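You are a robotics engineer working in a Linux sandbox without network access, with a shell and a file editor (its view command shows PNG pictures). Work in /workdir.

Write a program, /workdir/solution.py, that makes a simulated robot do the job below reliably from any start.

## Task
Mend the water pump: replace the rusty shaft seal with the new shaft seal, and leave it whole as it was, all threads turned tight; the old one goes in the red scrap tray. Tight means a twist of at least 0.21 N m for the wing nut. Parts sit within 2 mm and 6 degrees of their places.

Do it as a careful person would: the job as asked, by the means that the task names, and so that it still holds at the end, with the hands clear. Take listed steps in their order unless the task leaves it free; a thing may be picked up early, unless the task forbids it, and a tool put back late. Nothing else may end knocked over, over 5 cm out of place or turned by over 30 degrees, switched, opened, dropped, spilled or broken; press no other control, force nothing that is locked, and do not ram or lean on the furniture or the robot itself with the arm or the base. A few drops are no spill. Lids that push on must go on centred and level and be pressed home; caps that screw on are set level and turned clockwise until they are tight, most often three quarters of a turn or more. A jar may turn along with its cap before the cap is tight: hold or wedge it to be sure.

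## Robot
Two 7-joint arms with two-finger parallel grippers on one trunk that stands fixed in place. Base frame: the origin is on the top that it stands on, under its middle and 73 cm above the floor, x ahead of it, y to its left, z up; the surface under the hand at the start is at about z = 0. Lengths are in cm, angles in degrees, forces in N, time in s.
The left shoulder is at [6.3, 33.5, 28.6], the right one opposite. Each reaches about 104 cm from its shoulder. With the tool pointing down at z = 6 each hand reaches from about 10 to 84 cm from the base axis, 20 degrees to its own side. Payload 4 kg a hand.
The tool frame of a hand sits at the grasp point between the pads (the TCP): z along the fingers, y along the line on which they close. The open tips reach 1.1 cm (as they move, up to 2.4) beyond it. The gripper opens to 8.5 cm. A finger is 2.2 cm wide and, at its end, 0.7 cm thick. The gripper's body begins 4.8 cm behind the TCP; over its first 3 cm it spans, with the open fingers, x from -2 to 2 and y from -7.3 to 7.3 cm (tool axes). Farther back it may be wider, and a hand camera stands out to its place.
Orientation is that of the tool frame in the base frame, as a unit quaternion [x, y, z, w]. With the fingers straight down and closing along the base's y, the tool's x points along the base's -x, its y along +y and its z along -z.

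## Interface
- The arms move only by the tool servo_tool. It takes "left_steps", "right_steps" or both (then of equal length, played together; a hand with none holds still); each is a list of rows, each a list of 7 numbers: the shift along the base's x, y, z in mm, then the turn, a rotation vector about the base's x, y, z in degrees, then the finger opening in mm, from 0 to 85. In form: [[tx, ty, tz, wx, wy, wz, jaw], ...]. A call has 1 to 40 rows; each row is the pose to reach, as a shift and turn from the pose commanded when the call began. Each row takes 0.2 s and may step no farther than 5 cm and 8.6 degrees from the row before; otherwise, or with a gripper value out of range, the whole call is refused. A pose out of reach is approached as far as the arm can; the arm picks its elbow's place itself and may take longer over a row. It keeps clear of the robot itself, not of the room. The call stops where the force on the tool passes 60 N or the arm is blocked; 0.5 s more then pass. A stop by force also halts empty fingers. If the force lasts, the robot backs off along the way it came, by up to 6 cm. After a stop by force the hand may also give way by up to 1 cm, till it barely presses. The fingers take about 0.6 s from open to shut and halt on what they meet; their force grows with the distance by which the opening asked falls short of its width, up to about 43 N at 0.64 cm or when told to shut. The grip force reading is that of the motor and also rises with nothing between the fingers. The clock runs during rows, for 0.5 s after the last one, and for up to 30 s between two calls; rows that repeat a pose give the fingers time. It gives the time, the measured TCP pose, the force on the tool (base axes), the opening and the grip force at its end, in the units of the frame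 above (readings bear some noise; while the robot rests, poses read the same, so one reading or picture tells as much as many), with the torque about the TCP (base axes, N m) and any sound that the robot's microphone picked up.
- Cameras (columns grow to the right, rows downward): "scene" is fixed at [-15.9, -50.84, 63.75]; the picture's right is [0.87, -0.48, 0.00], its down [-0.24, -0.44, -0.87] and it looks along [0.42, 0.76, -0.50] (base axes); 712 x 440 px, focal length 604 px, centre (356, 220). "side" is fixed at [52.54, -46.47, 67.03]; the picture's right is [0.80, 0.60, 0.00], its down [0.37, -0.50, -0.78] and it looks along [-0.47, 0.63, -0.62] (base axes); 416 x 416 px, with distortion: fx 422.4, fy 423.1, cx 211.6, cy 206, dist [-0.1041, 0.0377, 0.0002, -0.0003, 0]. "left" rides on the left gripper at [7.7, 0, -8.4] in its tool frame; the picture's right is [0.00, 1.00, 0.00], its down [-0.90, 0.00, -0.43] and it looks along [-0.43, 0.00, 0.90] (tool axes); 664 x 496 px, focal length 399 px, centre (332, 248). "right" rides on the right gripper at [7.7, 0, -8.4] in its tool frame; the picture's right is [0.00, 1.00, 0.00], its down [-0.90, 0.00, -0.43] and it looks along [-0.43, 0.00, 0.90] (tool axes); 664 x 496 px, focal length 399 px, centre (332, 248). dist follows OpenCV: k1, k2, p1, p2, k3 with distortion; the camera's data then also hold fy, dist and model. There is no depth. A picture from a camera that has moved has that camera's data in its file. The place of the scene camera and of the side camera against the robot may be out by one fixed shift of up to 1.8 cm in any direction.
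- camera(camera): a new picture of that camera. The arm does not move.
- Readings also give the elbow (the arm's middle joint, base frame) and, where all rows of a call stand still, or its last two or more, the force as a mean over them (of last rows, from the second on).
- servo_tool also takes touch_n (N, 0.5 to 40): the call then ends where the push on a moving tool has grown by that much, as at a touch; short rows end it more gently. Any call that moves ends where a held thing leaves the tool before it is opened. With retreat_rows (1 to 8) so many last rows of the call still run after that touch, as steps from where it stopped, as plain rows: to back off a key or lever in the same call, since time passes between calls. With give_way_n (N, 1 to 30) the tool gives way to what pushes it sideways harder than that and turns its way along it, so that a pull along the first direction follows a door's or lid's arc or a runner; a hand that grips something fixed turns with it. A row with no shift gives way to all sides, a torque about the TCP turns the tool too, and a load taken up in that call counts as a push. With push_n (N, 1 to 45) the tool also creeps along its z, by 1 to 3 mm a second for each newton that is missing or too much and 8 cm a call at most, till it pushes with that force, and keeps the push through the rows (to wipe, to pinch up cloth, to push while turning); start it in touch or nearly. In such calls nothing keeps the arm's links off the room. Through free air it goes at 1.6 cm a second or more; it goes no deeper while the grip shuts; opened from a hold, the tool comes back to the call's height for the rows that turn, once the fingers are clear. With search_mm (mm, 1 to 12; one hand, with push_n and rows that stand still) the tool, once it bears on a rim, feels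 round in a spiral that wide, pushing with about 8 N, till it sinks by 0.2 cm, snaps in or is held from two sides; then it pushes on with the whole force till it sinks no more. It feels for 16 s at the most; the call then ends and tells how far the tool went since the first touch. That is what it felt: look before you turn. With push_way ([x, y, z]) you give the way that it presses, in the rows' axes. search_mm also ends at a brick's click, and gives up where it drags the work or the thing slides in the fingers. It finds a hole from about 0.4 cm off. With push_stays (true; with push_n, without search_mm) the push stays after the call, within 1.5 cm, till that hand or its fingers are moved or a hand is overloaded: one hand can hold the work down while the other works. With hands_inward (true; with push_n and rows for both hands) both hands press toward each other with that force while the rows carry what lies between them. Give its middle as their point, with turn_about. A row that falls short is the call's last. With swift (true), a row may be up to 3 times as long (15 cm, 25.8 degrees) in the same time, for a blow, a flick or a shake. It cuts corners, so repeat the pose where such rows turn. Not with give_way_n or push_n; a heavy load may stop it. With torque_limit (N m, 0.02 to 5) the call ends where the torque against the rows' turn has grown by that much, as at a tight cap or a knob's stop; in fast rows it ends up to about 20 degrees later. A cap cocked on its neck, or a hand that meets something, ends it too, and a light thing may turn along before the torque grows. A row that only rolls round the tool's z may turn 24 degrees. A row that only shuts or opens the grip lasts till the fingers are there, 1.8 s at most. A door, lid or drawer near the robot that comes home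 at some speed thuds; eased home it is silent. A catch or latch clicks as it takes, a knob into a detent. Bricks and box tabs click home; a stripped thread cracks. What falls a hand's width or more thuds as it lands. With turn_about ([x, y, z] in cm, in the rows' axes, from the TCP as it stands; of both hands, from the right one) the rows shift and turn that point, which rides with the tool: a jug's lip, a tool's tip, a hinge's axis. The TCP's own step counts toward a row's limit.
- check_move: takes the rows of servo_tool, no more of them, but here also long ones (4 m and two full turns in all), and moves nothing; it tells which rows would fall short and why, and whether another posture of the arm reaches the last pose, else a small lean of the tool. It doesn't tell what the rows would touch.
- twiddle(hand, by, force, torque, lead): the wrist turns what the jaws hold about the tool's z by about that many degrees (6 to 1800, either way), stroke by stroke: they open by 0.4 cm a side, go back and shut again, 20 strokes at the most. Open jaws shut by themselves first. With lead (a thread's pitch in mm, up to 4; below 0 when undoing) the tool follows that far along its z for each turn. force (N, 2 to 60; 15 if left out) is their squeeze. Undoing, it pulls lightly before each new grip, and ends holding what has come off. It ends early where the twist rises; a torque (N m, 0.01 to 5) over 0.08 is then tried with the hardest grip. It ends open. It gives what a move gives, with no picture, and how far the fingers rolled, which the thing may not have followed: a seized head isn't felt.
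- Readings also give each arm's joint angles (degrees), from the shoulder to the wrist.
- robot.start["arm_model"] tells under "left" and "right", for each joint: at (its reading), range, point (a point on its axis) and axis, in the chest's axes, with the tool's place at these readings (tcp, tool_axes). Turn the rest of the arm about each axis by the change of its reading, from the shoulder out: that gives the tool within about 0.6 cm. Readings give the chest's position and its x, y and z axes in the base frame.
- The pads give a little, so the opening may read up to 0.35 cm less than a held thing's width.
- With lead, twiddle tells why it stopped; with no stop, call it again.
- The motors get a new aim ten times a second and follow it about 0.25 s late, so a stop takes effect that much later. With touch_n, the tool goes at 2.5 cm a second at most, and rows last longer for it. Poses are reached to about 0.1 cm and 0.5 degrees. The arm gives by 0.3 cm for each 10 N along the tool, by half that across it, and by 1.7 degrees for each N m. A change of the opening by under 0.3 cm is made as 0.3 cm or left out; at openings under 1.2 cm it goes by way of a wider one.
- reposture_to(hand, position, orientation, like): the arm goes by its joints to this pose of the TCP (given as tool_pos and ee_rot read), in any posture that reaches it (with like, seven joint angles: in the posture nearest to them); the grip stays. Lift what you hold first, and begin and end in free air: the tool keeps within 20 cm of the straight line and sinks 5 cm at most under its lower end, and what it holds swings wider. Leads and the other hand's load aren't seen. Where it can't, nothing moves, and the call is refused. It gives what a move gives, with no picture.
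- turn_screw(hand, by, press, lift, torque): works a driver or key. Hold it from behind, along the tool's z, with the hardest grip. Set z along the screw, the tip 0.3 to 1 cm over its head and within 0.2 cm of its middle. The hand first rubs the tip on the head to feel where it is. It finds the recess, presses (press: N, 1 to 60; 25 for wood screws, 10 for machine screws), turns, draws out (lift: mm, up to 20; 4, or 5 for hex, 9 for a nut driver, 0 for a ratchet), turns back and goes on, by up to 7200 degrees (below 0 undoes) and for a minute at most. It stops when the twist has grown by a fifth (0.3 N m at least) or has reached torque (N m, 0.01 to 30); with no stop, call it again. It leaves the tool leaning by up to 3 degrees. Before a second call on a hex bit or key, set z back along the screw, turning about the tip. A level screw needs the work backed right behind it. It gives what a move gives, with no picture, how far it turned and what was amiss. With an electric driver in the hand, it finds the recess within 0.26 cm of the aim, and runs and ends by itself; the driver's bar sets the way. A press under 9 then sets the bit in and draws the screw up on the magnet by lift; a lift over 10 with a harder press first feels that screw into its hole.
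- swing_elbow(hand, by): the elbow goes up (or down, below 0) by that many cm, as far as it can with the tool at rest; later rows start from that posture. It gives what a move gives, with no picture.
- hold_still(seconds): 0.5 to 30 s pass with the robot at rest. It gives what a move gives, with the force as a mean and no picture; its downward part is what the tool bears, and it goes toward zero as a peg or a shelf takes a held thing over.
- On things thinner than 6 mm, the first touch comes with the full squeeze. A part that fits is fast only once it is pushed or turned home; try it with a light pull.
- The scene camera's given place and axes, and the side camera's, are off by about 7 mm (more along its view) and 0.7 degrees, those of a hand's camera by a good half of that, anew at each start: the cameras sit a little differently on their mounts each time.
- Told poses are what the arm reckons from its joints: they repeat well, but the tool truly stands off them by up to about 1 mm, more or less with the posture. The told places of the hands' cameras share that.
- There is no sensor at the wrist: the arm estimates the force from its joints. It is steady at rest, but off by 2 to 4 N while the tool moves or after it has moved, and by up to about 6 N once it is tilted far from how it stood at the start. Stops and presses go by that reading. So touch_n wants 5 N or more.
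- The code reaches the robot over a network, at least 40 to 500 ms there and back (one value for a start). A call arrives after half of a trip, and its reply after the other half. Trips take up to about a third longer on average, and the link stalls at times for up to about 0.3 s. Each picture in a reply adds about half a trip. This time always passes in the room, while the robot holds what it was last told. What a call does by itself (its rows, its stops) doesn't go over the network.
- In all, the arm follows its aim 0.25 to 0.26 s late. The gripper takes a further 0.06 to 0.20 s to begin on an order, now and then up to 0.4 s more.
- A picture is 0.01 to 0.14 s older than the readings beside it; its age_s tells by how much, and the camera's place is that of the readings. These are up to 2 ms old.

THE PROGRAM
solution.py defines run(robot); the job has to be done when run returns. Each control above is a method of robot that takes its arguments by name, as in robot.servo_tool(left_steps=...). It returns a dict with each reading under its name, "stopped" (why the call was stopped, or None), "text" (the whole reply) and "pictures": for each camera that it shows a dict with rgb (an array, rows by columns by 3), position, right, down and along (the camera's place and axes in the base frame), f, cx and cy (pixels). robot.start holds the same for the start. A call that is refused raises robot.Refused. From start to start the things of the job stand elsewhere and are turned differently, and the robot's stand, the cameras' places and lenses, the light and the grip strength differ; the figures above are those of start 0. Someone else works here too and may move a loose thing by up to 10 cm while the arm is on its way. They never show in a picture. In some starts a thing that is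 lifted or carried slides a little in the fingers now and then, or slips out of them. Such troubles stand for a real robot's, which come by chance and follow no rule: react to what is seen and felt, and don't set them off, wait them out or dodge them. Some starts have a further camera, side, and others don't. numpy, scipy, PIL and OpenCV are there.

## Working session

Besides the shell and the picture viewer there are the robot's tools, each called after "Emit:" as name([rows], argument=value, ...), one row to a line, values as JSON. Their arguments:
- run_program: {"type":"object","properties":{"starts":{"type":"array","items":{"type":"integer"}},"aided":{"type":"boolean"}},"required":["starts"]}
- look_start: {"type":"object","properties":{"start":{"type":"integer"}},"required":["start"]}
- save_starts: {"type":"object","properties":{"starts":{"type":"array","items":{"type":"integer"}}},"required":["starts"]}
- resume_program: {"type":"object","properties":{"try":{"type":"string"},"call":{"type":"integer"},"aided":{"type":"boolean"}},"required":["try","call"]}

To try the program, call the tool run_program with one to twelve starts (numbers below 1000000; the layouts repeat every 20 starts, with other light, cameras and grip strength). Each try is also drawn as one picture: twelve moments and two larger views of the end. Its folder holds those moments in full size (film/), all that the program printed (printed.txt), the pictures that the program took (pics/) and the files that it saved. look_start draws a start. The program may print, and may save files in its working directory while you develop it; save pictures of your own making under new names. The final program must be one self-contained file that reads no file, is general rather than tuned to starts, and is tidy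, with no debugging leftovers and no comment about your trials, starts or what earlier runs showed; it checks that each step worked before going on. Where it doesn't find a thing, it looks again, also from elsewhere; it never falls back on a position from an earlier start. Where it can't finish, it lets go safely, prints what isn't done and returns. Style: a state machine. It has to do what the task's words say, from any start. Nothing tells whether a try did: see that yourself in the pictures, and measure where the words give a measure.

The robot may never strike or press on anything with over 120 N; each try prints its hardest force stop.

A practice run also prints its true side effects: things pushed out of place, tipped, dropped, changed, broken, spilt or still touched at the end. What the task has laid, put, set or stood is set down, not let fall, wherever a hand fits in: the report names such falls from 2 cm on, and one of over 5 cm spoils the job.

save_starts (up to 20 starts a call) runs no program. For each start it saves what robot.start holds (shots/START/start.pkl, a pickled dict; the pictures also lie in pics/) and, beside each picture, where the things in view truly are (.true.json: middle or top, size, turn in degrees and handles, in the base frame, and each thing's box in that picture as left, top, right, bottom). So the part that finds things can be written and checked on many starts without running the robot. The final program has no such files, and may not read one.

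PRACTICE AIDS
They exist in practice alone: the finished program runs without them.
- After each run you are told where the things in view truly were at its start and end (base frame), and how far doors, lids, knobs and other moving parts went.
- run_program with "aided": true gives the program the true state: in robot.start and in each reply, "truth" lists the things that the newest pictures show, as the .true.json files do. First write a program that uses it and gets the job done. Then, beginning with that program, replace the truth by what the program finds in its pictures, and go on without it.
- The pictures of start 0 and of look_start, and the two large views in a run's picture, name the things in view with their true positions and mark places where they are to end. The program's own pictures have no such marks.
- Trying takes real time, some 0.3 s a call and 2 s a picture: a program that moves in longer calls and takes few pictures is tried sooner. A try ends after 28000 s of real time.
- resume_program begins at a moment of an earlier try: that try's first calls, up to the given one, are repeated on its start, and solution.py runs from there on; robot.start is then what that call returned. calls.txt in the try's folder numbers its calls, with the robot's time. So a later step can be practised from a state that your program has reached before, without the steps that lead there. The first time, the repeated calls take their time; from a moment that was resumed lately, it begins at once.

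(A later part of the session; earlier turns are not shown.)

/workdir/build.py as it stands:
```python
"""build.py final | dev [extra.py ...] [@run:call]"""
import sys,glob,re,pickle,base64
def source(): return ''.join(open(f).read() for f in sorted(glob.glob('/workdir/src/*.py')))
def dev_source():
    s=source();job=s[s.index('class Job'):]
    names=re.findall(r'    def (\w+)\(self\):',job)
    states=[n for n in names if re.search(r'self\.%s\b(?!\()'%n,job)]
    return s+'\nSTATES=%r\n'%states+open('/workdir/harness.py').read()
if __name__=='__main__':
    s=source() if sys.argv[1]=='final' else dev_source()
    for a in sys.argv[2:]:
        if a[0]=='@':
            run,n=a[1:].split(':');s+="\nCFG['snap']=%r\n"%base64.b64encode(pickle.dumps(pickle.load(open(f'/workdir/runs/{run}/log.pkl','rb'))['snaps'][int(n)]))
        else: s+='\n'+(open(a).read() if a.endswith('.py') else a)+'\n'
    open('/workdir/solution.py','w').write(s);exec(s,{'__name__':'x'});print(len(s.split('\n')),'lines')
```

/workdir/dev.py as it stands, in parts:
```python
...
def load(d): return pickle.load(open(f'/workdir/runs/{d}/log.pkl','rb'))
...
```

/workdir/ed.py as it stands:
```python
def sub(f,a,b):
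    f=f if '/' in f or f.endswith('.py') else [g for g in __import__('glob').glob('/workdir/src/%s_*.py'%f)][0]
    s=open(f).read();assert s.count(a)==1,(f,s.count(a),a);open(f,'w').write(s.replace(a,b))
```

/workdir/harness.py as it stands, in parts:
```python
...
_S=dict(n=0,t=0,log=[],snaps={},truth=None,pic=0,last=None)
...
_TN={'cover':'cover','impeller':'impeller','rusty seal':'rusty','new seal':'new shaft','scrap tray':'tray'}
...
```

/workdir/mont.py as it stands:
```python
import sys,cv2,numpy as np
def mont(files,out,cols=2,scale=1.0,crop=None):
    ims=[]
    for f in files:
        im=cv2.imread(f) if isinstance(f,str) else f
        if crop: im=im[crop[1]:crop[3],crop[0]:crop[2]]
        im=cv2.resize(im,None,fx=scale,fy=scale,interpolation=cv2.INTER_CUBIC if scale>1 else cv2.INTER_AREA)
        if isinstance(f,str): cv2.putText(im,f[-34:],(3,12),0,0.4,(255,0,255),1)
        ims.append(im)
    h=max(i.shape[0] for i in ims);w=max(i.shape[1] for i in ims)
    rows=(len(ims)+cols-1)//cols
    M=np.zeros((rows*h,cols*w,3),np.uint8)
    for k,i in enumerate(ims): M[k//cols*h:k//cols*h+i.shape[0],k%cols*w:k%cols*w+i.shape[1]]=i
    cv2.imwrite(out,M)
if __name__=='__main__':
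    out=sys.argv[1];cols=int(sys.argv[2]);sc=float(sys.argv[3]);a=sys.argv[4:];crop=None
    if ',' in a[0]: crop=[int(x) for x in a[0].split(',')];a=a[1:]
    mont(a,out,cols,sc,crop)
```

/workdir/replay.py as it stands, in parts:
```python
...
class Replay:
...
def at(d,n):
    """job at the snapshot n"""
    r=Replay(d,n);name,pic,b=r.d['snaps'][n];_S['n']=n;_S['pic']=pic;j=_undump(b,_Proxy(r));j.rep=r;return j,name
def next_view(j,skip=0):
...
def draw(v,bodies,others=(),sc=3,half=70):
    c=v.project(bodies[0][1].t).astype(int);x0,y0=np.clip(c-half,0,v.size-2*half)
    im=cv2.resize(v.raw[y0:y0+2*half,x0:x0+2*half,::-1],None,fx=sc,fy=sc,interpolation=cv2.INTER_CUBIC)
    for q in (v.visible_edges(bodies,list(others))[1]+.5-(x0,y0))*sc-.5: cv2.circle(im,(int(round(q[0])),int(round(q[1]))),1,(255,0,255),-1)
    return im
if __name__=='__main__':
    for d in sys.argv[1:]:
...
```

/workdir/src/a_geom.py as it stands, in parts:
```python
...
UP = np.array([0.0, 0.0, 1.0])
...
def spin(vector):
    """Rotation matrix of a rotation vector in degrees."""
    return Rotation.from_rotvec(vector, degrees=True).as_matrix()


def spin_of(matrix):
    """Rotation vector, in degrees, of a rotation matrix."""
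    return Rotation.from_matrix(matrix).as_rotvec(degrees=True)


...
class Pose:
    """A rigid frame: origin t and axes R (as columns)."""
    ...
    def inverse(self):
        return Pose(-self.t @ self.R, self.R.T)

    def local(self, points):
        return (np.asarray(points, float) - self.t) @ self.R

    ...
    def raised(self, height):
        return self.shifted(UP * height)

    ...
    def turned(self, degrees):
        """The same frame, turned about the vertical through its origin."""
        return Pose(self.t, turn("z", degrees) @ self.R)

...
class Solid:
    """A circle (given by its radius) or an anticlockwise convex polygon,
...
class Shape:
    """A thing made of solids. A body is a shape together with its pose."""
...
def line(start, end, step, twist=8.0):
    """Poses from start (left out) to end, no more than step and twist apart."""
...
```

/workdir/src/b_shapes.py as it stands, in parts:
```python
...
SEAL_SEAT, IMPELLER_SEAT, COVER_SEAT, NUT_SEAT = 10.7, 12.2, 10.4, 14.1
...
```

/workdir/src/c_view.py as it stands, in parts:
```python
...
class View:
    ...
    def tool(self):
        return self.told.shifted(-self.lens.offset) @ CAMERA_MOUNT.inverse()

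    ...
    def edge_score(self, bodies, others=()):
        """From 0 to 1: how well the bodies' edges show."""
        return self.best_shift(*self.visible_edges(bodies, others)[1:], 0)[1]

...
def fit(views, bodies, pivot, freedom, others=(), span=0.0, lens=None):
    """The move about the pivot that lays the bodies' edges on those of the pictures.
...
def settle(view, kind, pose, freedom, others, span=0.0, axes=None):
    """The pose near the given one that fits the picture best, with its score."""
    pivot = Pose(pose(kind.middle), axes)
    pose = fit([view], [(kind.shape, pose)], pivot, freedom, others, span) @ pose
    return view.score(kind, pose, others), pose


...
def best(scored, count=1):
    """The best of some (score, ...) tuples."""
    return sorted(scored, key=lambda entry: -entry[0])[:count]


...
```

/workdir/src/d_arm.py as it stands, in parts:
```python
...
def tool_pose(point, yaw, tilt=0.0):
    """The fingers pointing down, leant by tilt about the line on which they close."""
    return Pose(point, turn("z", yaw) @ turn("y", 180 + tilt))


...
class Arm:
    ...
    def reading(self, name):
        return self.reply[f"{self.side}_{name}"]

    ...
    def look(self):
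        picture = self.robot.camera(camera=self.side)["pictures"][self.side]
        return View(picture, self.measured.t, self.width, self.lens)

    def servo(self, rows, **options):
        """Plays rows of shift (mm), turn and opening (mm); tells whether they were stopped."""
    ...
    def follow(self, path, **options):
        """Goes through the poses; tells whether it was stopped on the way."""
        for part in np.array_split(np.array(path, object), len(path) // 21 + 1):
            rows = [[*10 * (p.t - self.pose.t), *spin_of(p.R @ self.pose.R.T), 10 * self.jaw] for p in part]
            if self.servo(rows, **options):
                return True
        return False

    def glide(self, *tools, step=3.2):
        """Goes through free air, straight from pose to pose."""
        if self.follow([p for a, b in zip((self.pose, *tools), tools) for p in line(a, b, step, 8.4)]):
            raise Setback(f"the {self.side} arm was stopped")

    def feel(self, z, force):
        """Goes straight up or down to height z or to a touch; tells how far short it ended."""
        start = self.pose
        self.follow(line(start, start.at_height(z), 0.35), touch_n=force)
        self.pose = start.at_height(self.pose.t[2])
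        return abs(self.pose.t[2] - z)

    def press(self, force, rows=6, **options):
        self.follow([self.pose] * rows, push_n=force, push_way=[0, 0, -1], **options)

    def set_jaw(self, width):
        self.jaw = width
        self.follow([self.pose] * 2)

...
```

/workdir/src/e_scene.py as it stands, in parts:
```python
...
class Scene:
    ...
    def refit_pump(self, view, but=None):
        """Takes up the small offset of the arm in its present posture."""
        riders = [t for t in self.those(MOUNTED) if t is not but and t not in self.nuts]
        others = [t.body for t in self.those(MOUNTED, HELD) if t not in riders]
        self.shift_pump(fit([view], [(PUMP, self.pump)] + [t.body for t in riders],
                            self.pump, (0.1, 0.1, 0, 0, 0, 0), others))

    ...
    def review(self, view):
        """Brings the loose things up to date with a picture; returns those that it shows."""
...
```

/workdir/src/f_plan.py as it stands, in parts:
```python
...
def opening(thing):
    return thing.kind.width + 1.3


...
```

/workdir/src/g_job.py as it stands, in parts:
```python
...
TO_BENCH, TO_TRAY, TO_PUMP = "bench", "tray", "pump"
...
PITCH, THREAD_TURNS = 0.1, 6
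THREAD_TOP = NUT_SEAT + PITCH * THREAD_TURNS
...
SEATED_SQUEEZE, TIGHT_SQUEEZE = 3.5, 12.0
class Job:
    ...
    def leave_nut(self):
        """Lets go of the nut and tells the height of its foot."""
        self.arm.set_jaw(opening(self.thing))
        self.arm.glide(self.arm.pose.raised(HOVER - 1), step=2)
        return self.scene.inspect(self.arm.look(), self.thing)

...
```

View /tmp/m.png

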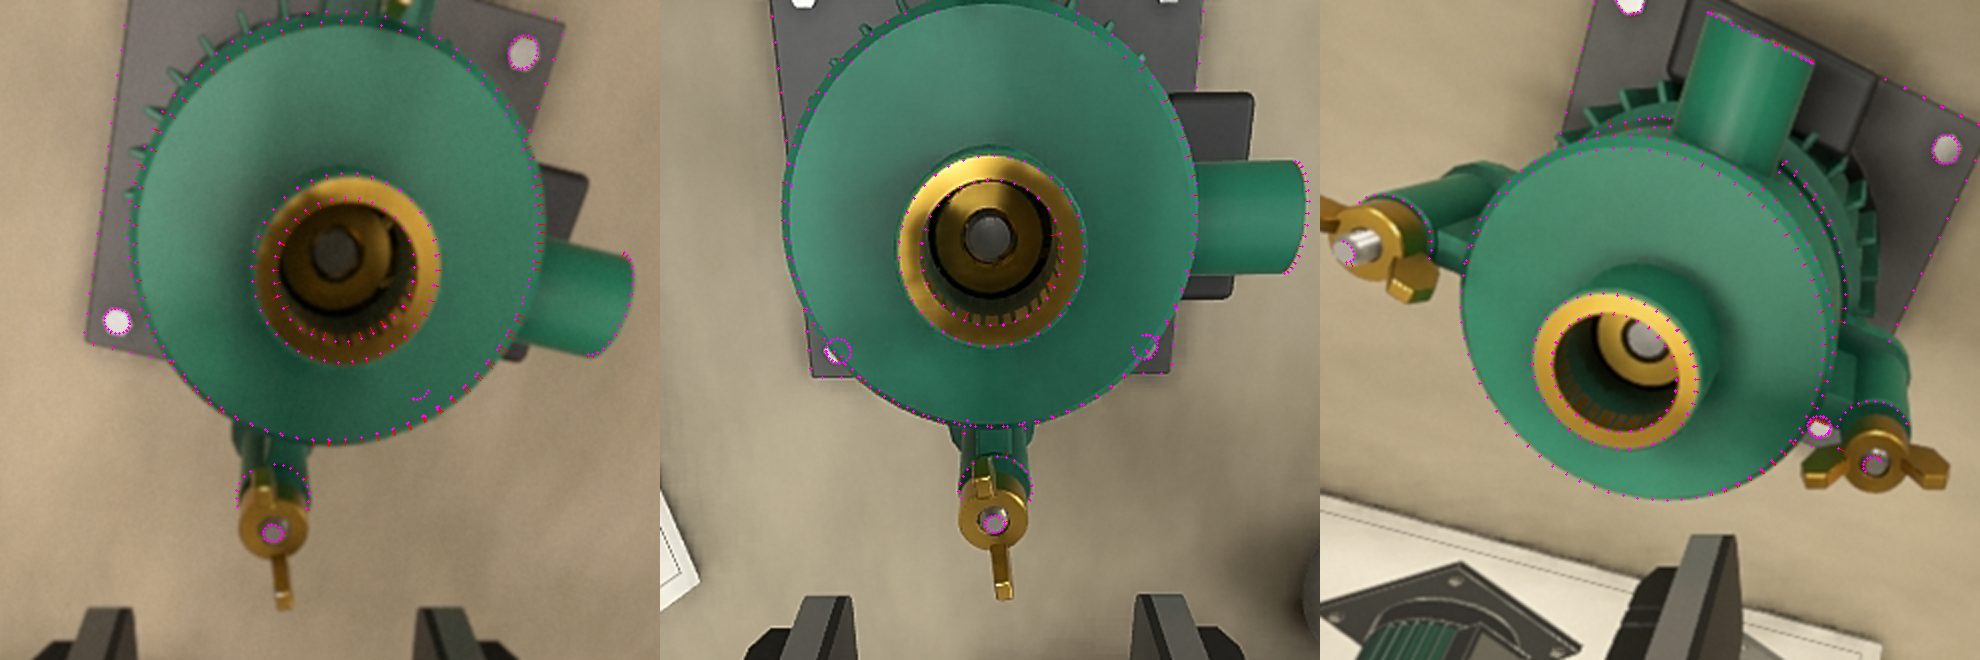

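```bash
cd /workdir && python3 - <<'E'
from ed import sub
sub('c',"        return pivot @ Pose(step[:3], spin(step[3:6])) @ pivot.inverse()\n","        return Pose(pivot(step[:3]), spin(pivot.R @ step[3:6])) @ Pose(-pivot.t)\n")
E
cat > t6.py <<'E'
from replay import *
ims=[];raw=[]
for d,n in (('016_start1',190),('016_start2',190),('016_start7',194),('016_start1',172),('016_start7',64)):
    S=Replay(d).d['snaps'];n=min([k for k in S if S[k][0]=='carry'],key=lambda k:abs(k-n))
    j,_=at(d,n);v=next_view(j);sc=j.scene;t=j.thing;p=v.tool@j.grasp.inverse()
    ims.append(draw(v,[(t.kind.shape,p)],sc=3,half=66));raw.append(draw(v,[(Shape(Solid(.01,0,.01)),p)],sc=3,half=66))
g=lambda im:(255*(im/255.)**.6).astype(np.uint8)
mont([g(i) for i in raw+ims],'/tmp/m.png',5)
E
python3 t6.py
```

```text
(no output)
```

View /tmp/m.png

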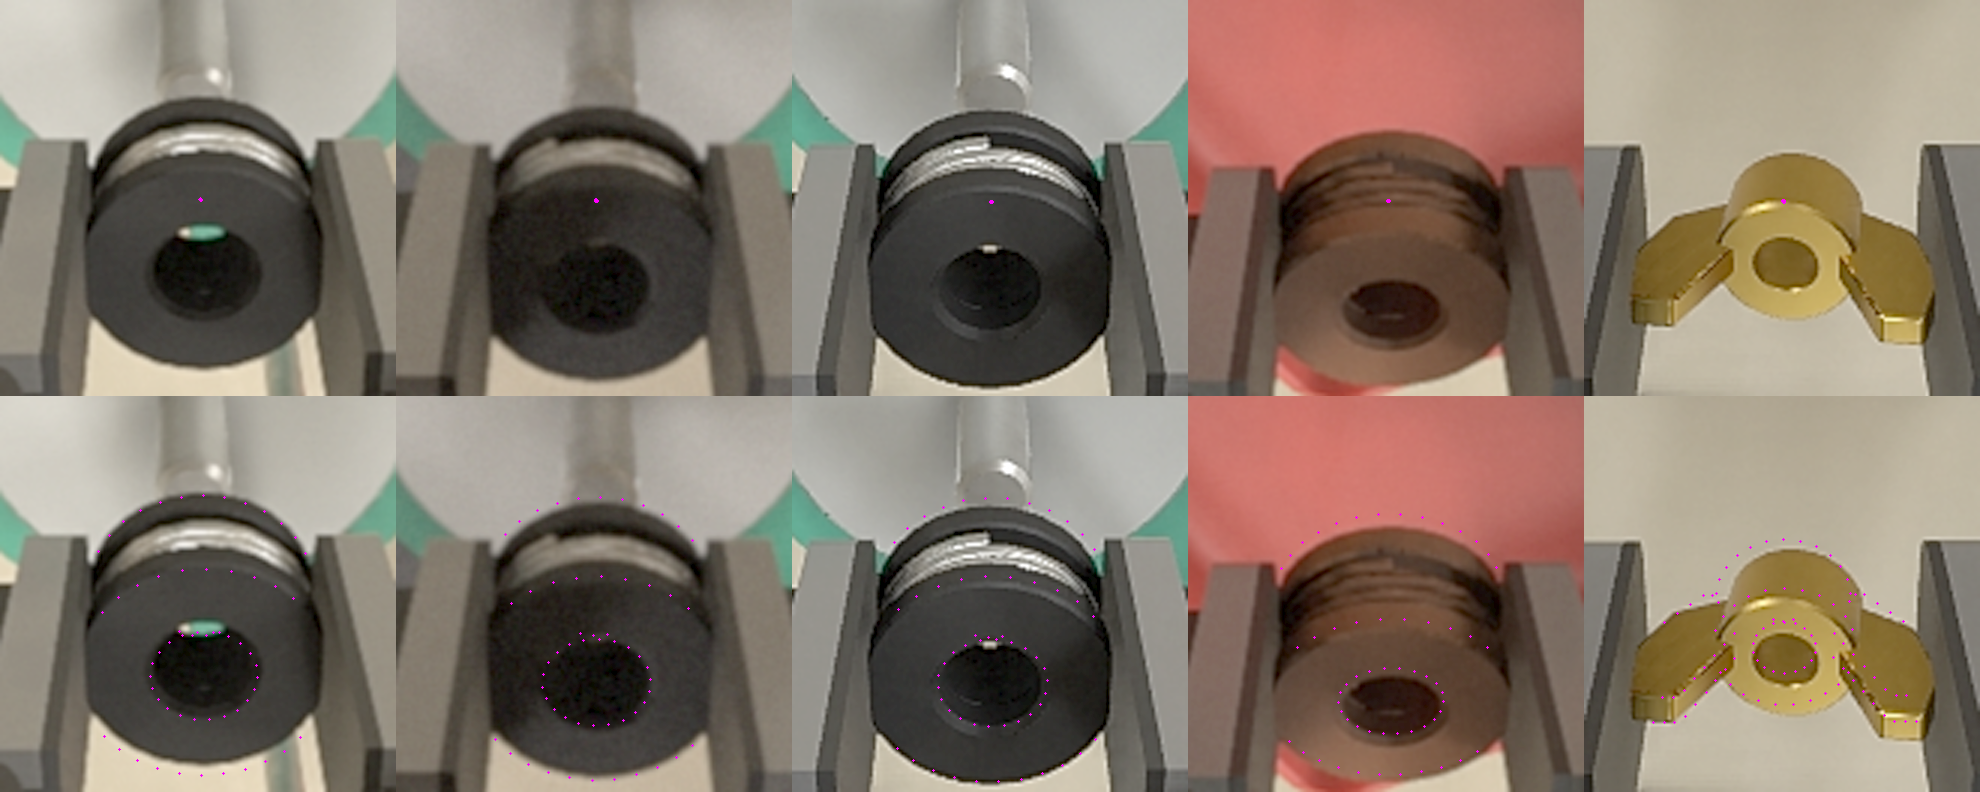

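```bash
cd /workdir && cat > t7.py <<'E'
from replay import *
D=[]
for d in ('016_start1','016_start2','016_start7'):
    S=Replay(d).d['snaps'];seen=set()
    for n in S:
        if S[n][0]=='carry':
            j,_=at(d,n);t=j.thing
            if 'seal' in t.name and t.name not in seen:
                seen.add(t.name);v=next_view(j);p=v.tool@j.grasp.inverse();T=[x for x in _S['truth'] if _TN[t.name] in x['name']][0]
                print(d,t.name,v.tool.local(T['centre']),v.tool.local(p(t.kind.middle)),T['tilt'],T.get('size'),T['centre'],v.tool.t)
                if T['tilt']==0: D.append((v,p))
def shape(x):
    R,H,a,b,bo=x
    return Shape(Solid(R,0,a,bore=.55),Solid(R,H-b,H,bore=bo),Solid(R-.1,0.05,H-.05,bore=.55,traced=False))
def sc(x,ret=False):
    s=shape(x);o=[];P=[]
    for v,p in D:
        p=fit([v],[(s,p)],Pose(p(UP*.75),v.tool.R),(.2,.1,.03,.1,.1,0),(),.2)@p;o.append(v.edge_score([(s,p)]));P.append(p)
    return (o,P) if ret else np.mean(o)
x=np.array([1.29,1.5,.25,.25,.56])
for it in range(2):
  for i,st in enumerate((.01,.04,.05,.05,.02)):
    c=[x+np.eye(5)[i]*st*k for k in range(-3,4)];s=[sc(y) for y in c];x=c[int(np.argmax(s))];print(i,x,np.round(s,3))
o,P=sc(x,True);print(np.round(o,2))
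g=lambda im:(255*(im/255.)**.6).astype(np.uint8)
mont([g(draw(v,[(shape(x),p)],sc=3,half=66)) for (v,_),p in zip(D,P)],'/tmp/m.png',5)
for (v,p0),p in zip(D,P):
    q=fit([v],[(shape(x),p0)],Pose(p(UP*.75),v.tool.R),(.5,.1,.5,2,10,0),(),.5)@p0
    print((p(UP*.75)-p0(UP*.75))@v.tool.R,(q(UP*.75)-p0(UP*.75))@v.tool.R,spin_of(q.R@p0.R.T)@v.tool.R,v.edge_score([(shape(x),q)]))
E
python3 t7.py
```

```text
Traceback (most recent call last):
  File "/workdir/t7.py", line 9, in <module>
    seen.add(t.name);v=next_view(j);p=v.tool@j.grasp.inverse();T=[x for x in _S['truth'] if _TN[t.name] in x['name']][0]
                                                                             ^^
NameError: name '_S' is not defined. Did you mean: 'S'?
```

View /tmp/m.png

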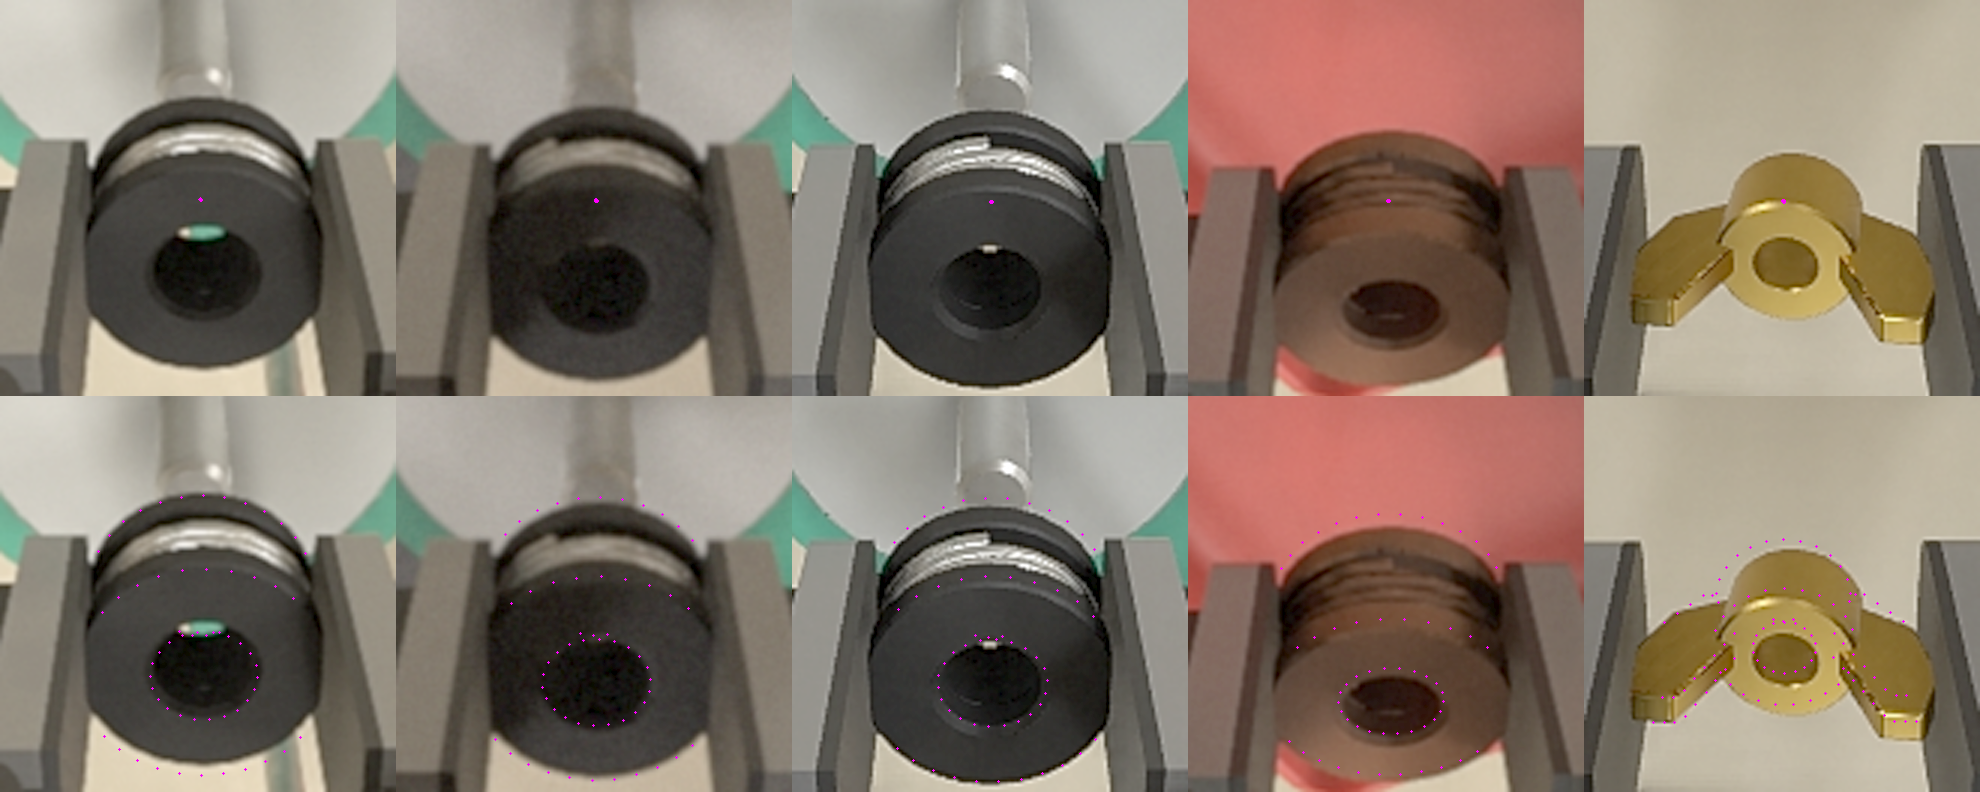

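```bash
cd /workdir && sed -i "s/^if __name__=='__main__':/__all__=[k for k in globals() if not k.startswith('__')]\nif __name__=='__main__':/" replay.py && python3 t7.py
```

```text
016_start1 rusty seal [-0.12 -0.    1.99] [0.01 0.   2.1 ] 0 [2.6, 2.6, 1.5] [14.5, 11.7, 6.3] [14.41 11.07  8.19]
016_start1 new seal [ 0.04 -0.03  1.92] [0.   0.   1.86] 0 [2.6, 2.6, 1.5] [24.0, -7.0, 16.9] [23.98 -6.96 18.82]
016_start2 rusty seal [-0.11 -0.04  1.86] [-0.    0.    1.86] 0 [2.6, 2.6, 1.5] [32.5, 18.5, 6.1] [32.5  18.62  7.96]
016_start2 new seal [-0.11  0.12  1.87] [ 0.   -0.    1.86] 0 [2.6, 2.6, 1.5] [29.0, -12.0, 16.9] [ 28.98 -11.84  18.77]
016_start7 rusty seal [ 0.03 -0.07  2.  ] [0.01 0.   2.1 ] 3 [2.6, 2.6, 1.5] [14.3, 12.8, 6.3] [14.29 12.3   8.24]
016_start7 new seal [-0.11  0.02  1.85] [-0.   -0.    1.86] 0 [2.6, 2.6, 1.5] [19.1, -17.0, 17.0] [ 19.06 -17.11  18.85]
0 [1.26 1.5  0.25 0.25 0.56] [0.58 0.58 0.58 0.57 0.55 0.53 0.52]
1 [1.26 1.54 0.25 0.25 0.56] [0.55 0.58 0.56 0.58 0.59 0.57 0.56]
2 [1.26 1.54 0.1  0.25 0.56] [0.63 0.62 0.6  0.59 0.57 0.56 0.56]
3 [1.26 1.54 0.1  0.1  0.56] [0.68 0.68 0.66 0.63 0.63 0.65 0.66]
4 [1.26 1.54 0.1  0.1  0.54] [0.67 0.69 0.69 0.68 0.67 0.65 0.63]
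0 [1.26 1.54 0.1  0.1  0.54] [0.68 0.69 0.68 0.69 0.68 0.67 0.65]
1 [1.26 1.58 0.1  0.1  0.54] [0.66 0.68 0.69 0.69 0.69 0.66 0.6 ]
2 [1.26 1.58 0.1  0.1  0.54] [0.66 0.67 0.68 0.69 0.68 0.66 0.63]
3 [1.26 1.58 0.1  0.05 0.54] [0.66 0.68 0.69 0.69 0.68 0.65 0.61]
4 [1.26 1.58 0.1  0.05 0.56] [0.67 0.69 0.69 0.69 0.7  0.7  0.68]
[0.8  0.72 0.64 0.72 0.64]
[-0.06  0.01 -0.  ] [-0.08  0.02  0.02] [-0.06 -0.41 -0.  ] 0.7954379092180854
[0.11 0.01 0.01] [0.04 0.01 0.1 ] [ 0.56 -0.53  0.  ] 0.735399390586472
[0.03 0.02 0.  ] [-0.01  0.02  0.06] [0.19 0.32 0.  ] 0.651262534105595
[0.01 0.01 0.01] [-0.1   0.01  0.14] [-0.57 -0.    0.  ] 0.7366931342388513
[-0.03 -0.04  0.  ] [-0.07 -0.04  0.06] [-0.77  0.03  0.  ] 0.6641717014081386
```

```bash
cd /workdir && python3 - <<'E'
s=open('t7.py').read()
s=s[:s.index('def shape')].replace("print(d,","0 and print(d,")+'''
for R in (1.26,1.275,1.29):
  for bo in (.53,.57,.61):
    s=Shape(Solid(R,0,1.5,bore=bo));o=[]
    for v,p0 in D:
        pv=Pose(p0(UP*.75),v.tool.R)
        p=fit([v],[(s,p0)],pv,(.2,.1,.02,.3,.3,0),(),.3)@p0
        q=fit([v],[(s,p0)],pv,(.5,.1,.5,2,10,0),(),1.2)@p0
        o.append('%5.2f %.2f|%5.2f %4.1f %.2f'%(((p(UP*.75)-p0(UP*.75))@v.tool.R)[0],v.edge_score([(s,p)]),((q(UP*.75)-p0(UP*.75))@v.tool.R)[2],(spin_of(q.R@p0.R.T)@v.tool.R)[1],v.edge_score([(s,q)])))
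    print(R,bo,'  '.join(o))
'''
exec(s)
E
```

```text
1.26 0.53 -0.12 0.84|-0.00 -1.2 0.83   0.09 0.67| 0.08 -2.6 0.75   0.01 0.66| 0.04 -2.6 0.67  -0.02 0.69| 0.11 -0.4 0.68  -0.07 0.64| 0.03 -0.4 0.66
1.26 0.57 -0.13 0.83|-0.07 -0.1 0.83   0.07 0.77| 0.05  0.2 0.76  -0.00 0.62|-0.03  0.9 0.62  -0.04 0.71| 0.08  0.8 0.72  -0.08 0.61|-0.01  0.8 0.63
1.26 0.61 -0.13 0.80|-0.06  0.3 0.80   0.07 0.78| 0.10  0.8 0.79  -0.00 0.62|-0.00  0.7 0.63  -0.02 0.61| 0.10  1.2 0.64  -0.08 0.62|-0.01  1.0 0.63
1.275 0.53 -0.13 0.83| 0.09 -1.3 0.82   0.10 0.69| 0.10 -6.6 0.77   0.02 0.66| 0.12 -2.5 0.68  -0.04 0.69| 0.20 -0.4 0.67  -0.05 0.68| 0.11 -1.8 0.73
1.275 0.57 -0.14 0.83|-0.00  0.1 0.83   0.05 0.74| 0.14  0.3 0.75  -0.02 0.62| 0.06  1.2 0.62  -0.05 0.71| 0.16  0.7 0.72  -0.09 0.61| 0.07  1.0 0.62
1.275 0.61 -0.14 0.80| 0.01  0.6 0.80   0.06 0.75| 0.17  1.0 0.79  -0.01 0.61| 0.07  1.0 0.64  -0.03 0.60| 0.18  1.3 0.65  -0.09 0.60| 0.07  1.2 0.62
1.29 0.53 -0.14 0.80| 0.17 -1.2 0.82   0.09 0.61| 0.19 -6.4 0.78   0.03 0.66| 0.21 -2.5 0.69  -0.06 0.66| 0.29 -0.7 0.65  -0.04 0.64| 0.20 -1.6 0.74
1.29 0.57 -0.14 0.81| 0.06  0.4 0.82   0.04 0.69| 0.24 -0.8 0.76  -0.03 0.60| 0.14  1.4 0.63  -0.05 0.69| 0.25  0.8 0.72  -0.09 0.61| 0.16  1.2 0.63
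1.29 0.61 -0.14 0.78| 0.07  0.6 0.80   0.06 0.71| 0.26  1.1 0.78  -0.02 0.59| 0.14  1.4 0.64  -0.04 0.59| 0.26  1.6 0.67  -0.10 0.56| 0.15  1.3 0.63
```

```bash
cd /workdir && cat > tq.py <<'E'
import sys,pickle,numpy as np
for d in sys.argv[1:]:
    D=pickle.load(open(f'runs/{d}/log.pkl','rb'));L=D['log'];S=D['snaps'];K=sorted(S)
    import re
    for n in map(int,re.findall(r'\[tighten\] #(\d+)',open(f'runs/{d}/printed.txt').read())):
        e=min([k for k in K if k>n] or [len(L)]);R=[r for k,a,r in L[n:e] if k=='servo_tool']
        free=[r['left_torque'][2] for r in R if .3<r['left_grasp_force']<2 and r['left_width']<2]
        print(d,'free %.2f+-%.2f'%(np.mean(free),np.std(free)),' '.join('%.1f:%.2f'%(r['left_grasp_force'],r['left_torque'][2]) for r in R[-13:]))
E
python3 tq.py 016_start{1,2,7}
```

```text
016_start1 free -0.01+-0.05 1.3:-0.01 1.2:-0.03 1.4:-0.06 1.5:-0.01 1.6:-0.06 0.0:-0.03 0.5:0.04 9.5:0.22 10.6:0.28 11.6:0.27 12.8:0.29 0.0:-0.01 0.1:0.00
016_start2 free 0.16+-0.09 0.8:0.23 1.1:0.10 1.1:0.04 2.1:0.27 2.6:0.24 5.6:0.34 7.1:0.34 10.0:0.44 10.5:0.55 11.1:0.46 12.0:0.46 0.0:0.12 0.1:-0.01
016_start7 free 0.24+-0.10 1.5:0.22 1.9:0.39 4.1:0.34 4.6:0.32 5.7:0.41 7.5:0.27 7.3:0.31 9.1:0.40 9.7:0.46 11.1:0.45 12.1:0.57 0.0:0.17 0.1:0.19
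```

```bash
cd /workdir && python3 - <<'E'
from ed import sub
sub('b','Solid(1.29, 0, 1.5, bore=0.55, tint="black")','Solid(1.26, 0, 1.5, bore=0.58, tint="black")')
sub('b','Solid(1.29, 0, 1.5, bore=0.55, tint="rust")','Solid(1.26, 0, 1.5, bore=0.58, tint="rust")')
sub('f',"else range(0, 360, 15)\n    return [tool_pose(UP","else np.arange(0, 360, 22.5)\n    return [tool_pose(UP")
sub('d','''        stopped = bool(self.reply["stopped"])
        if stopped or "push_n" in options:
            self.pose = self.measured
        elif not''','''        stopped = bool(self.reply["stopped"])
        if stopped or not checked:
            self.pose = self.measured
        elif not''')
sub('d',"def servo(self, rows, **options):","def servo(self, rows, checked=True, **options):")
sub('d','''    def press(self, force, rows=6, **options):
        self.follow([self.pose] * rows, push_n=force, push_way=[0, 0, -1], **options)
''','''    def find_hole(self):
        """Feels round with a light push till what the hand holds sinks."""
        if not self.follow([self.pose] * 3, checked=False, push_n=8, push_way=[0, 0, -1], search_mm=3):
            self.follow(line(self.pose, self.pose.raised(1.5), 0.5), checked=False)

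    def twist(self):
        """The torque about the vertical on the resting hand, in N m."""
        readings = []
        for _ in range(3):
            self.reply = self.robot.hold_still(seconds=0.5)
            readings.append(self.reading("torque")[2])
        return np.mean(readings)
''')
sub('g','''        view = self.arm.look()
        return view, self.scene.review(view)''','''        view = self.arm.look()
        return view, self.scene.review(view) if self.arm.lens.calibrated else []''')
sub('g','''        score, thing.pose = settle(view, thing.kind, expected, (0.2, 0.1, 0.02, 0.3, 0.3, 4), others, 0.3, tool.R)
        slid, pose = settle(view, thing.kind, expected, (0.5, 0.1, 0.5, 2, 10, 5), others, 1.2, tool.R)
        if slid > score + 0.04:
''','''        guesses = [expected.turned(yaw) for yaw in ((0, -7, 7) if thing.kind.period else (0,))]
        (score, thing.pose), (slid, pose) = (
            best(settle(view, thing.kind, guess, freedom, others, span, tool.R) for guess in guesses)[0]
            for freedom, span in ((GRIPPED, 0.3), (SLID, 1.2)))
        if slid > score + 0.06:
''')
sub('c',"LENS_DOUBT =","GRIPPED = (0.2, 0.1, 0.02, 0.3, 0.3, 4)\nSLID = (0.5, 0.1, 0.5, 5, 10, 5)\nLENS_DOUBT =")
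sub('g','''        scene.review(view)
        if self.target == TO_PUMP:
            scene.refit_pump(view)
            self.goal = Pose((scene.pump @ thing.seat).t, self.goal.R)
            return self.mount
''','''        if self.target == TO_PUMP:
            scene.refit_pump(view)
            self.goal = Pose((scene.pump @ thing.seat).t, self.goal.R)
            return self.mount
        scene.review(view)
''')
sub('g',"            arm.press(8, 3, search_mm=4)\n","            arm.find_hole()\n")
sub('g','''            arm.press(25)
            arm.glide(arm.pose.raised(0.05))
''','''            arm.feel(tool.t[2] - 1.5, 24)
''')
sub('g',"SEATED_SQUEEZE, TIGHT_SQUEEZE = 3.5, 12.0","SEATED_SQUEEZE, TIGHT_SQUEEZE = 3.0, 14.5\nTIGHT_TWIST = 0.21")
sub('g',"for k in range(2 * THREAD_TURNS - 3):","for k in range(2 * THREAD_TURNS - 2):")
sub('g',"SEATED_SQUEEZE else -12)","SEATED_SQUEEZE else -18)")
sub('g','''        firm = arm.squeeze >= TIGHT_SQUEEZE
        height = self.leave_nut()
        nut.threaded, nut.tight = height < THREAD_TOP - 0.1, firm and height < NUT_SEAT + 0.15
''','''        firm, loaded = arm.squeeze >= TIGHT_SQUEEZE, arm.twist()
        arm.set_jaw(opening(nut))
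        twist, height = loaded - arm.twist(), self.leave_nut()
        print(f"The {nut.name} took a twist of {twist:.2f} N m.")
        nut.threaded = height < THREAD_TOP - 0.1
        nut.tight = firm and twist > TIGHT_TWIST and height < NUT_SEAT + 0.2
''')
E
python3 build.py dev "CFG['stop']=lambda n,j:j.tries['get past the setbacks']>=4"
```

```text
1597 lines
```

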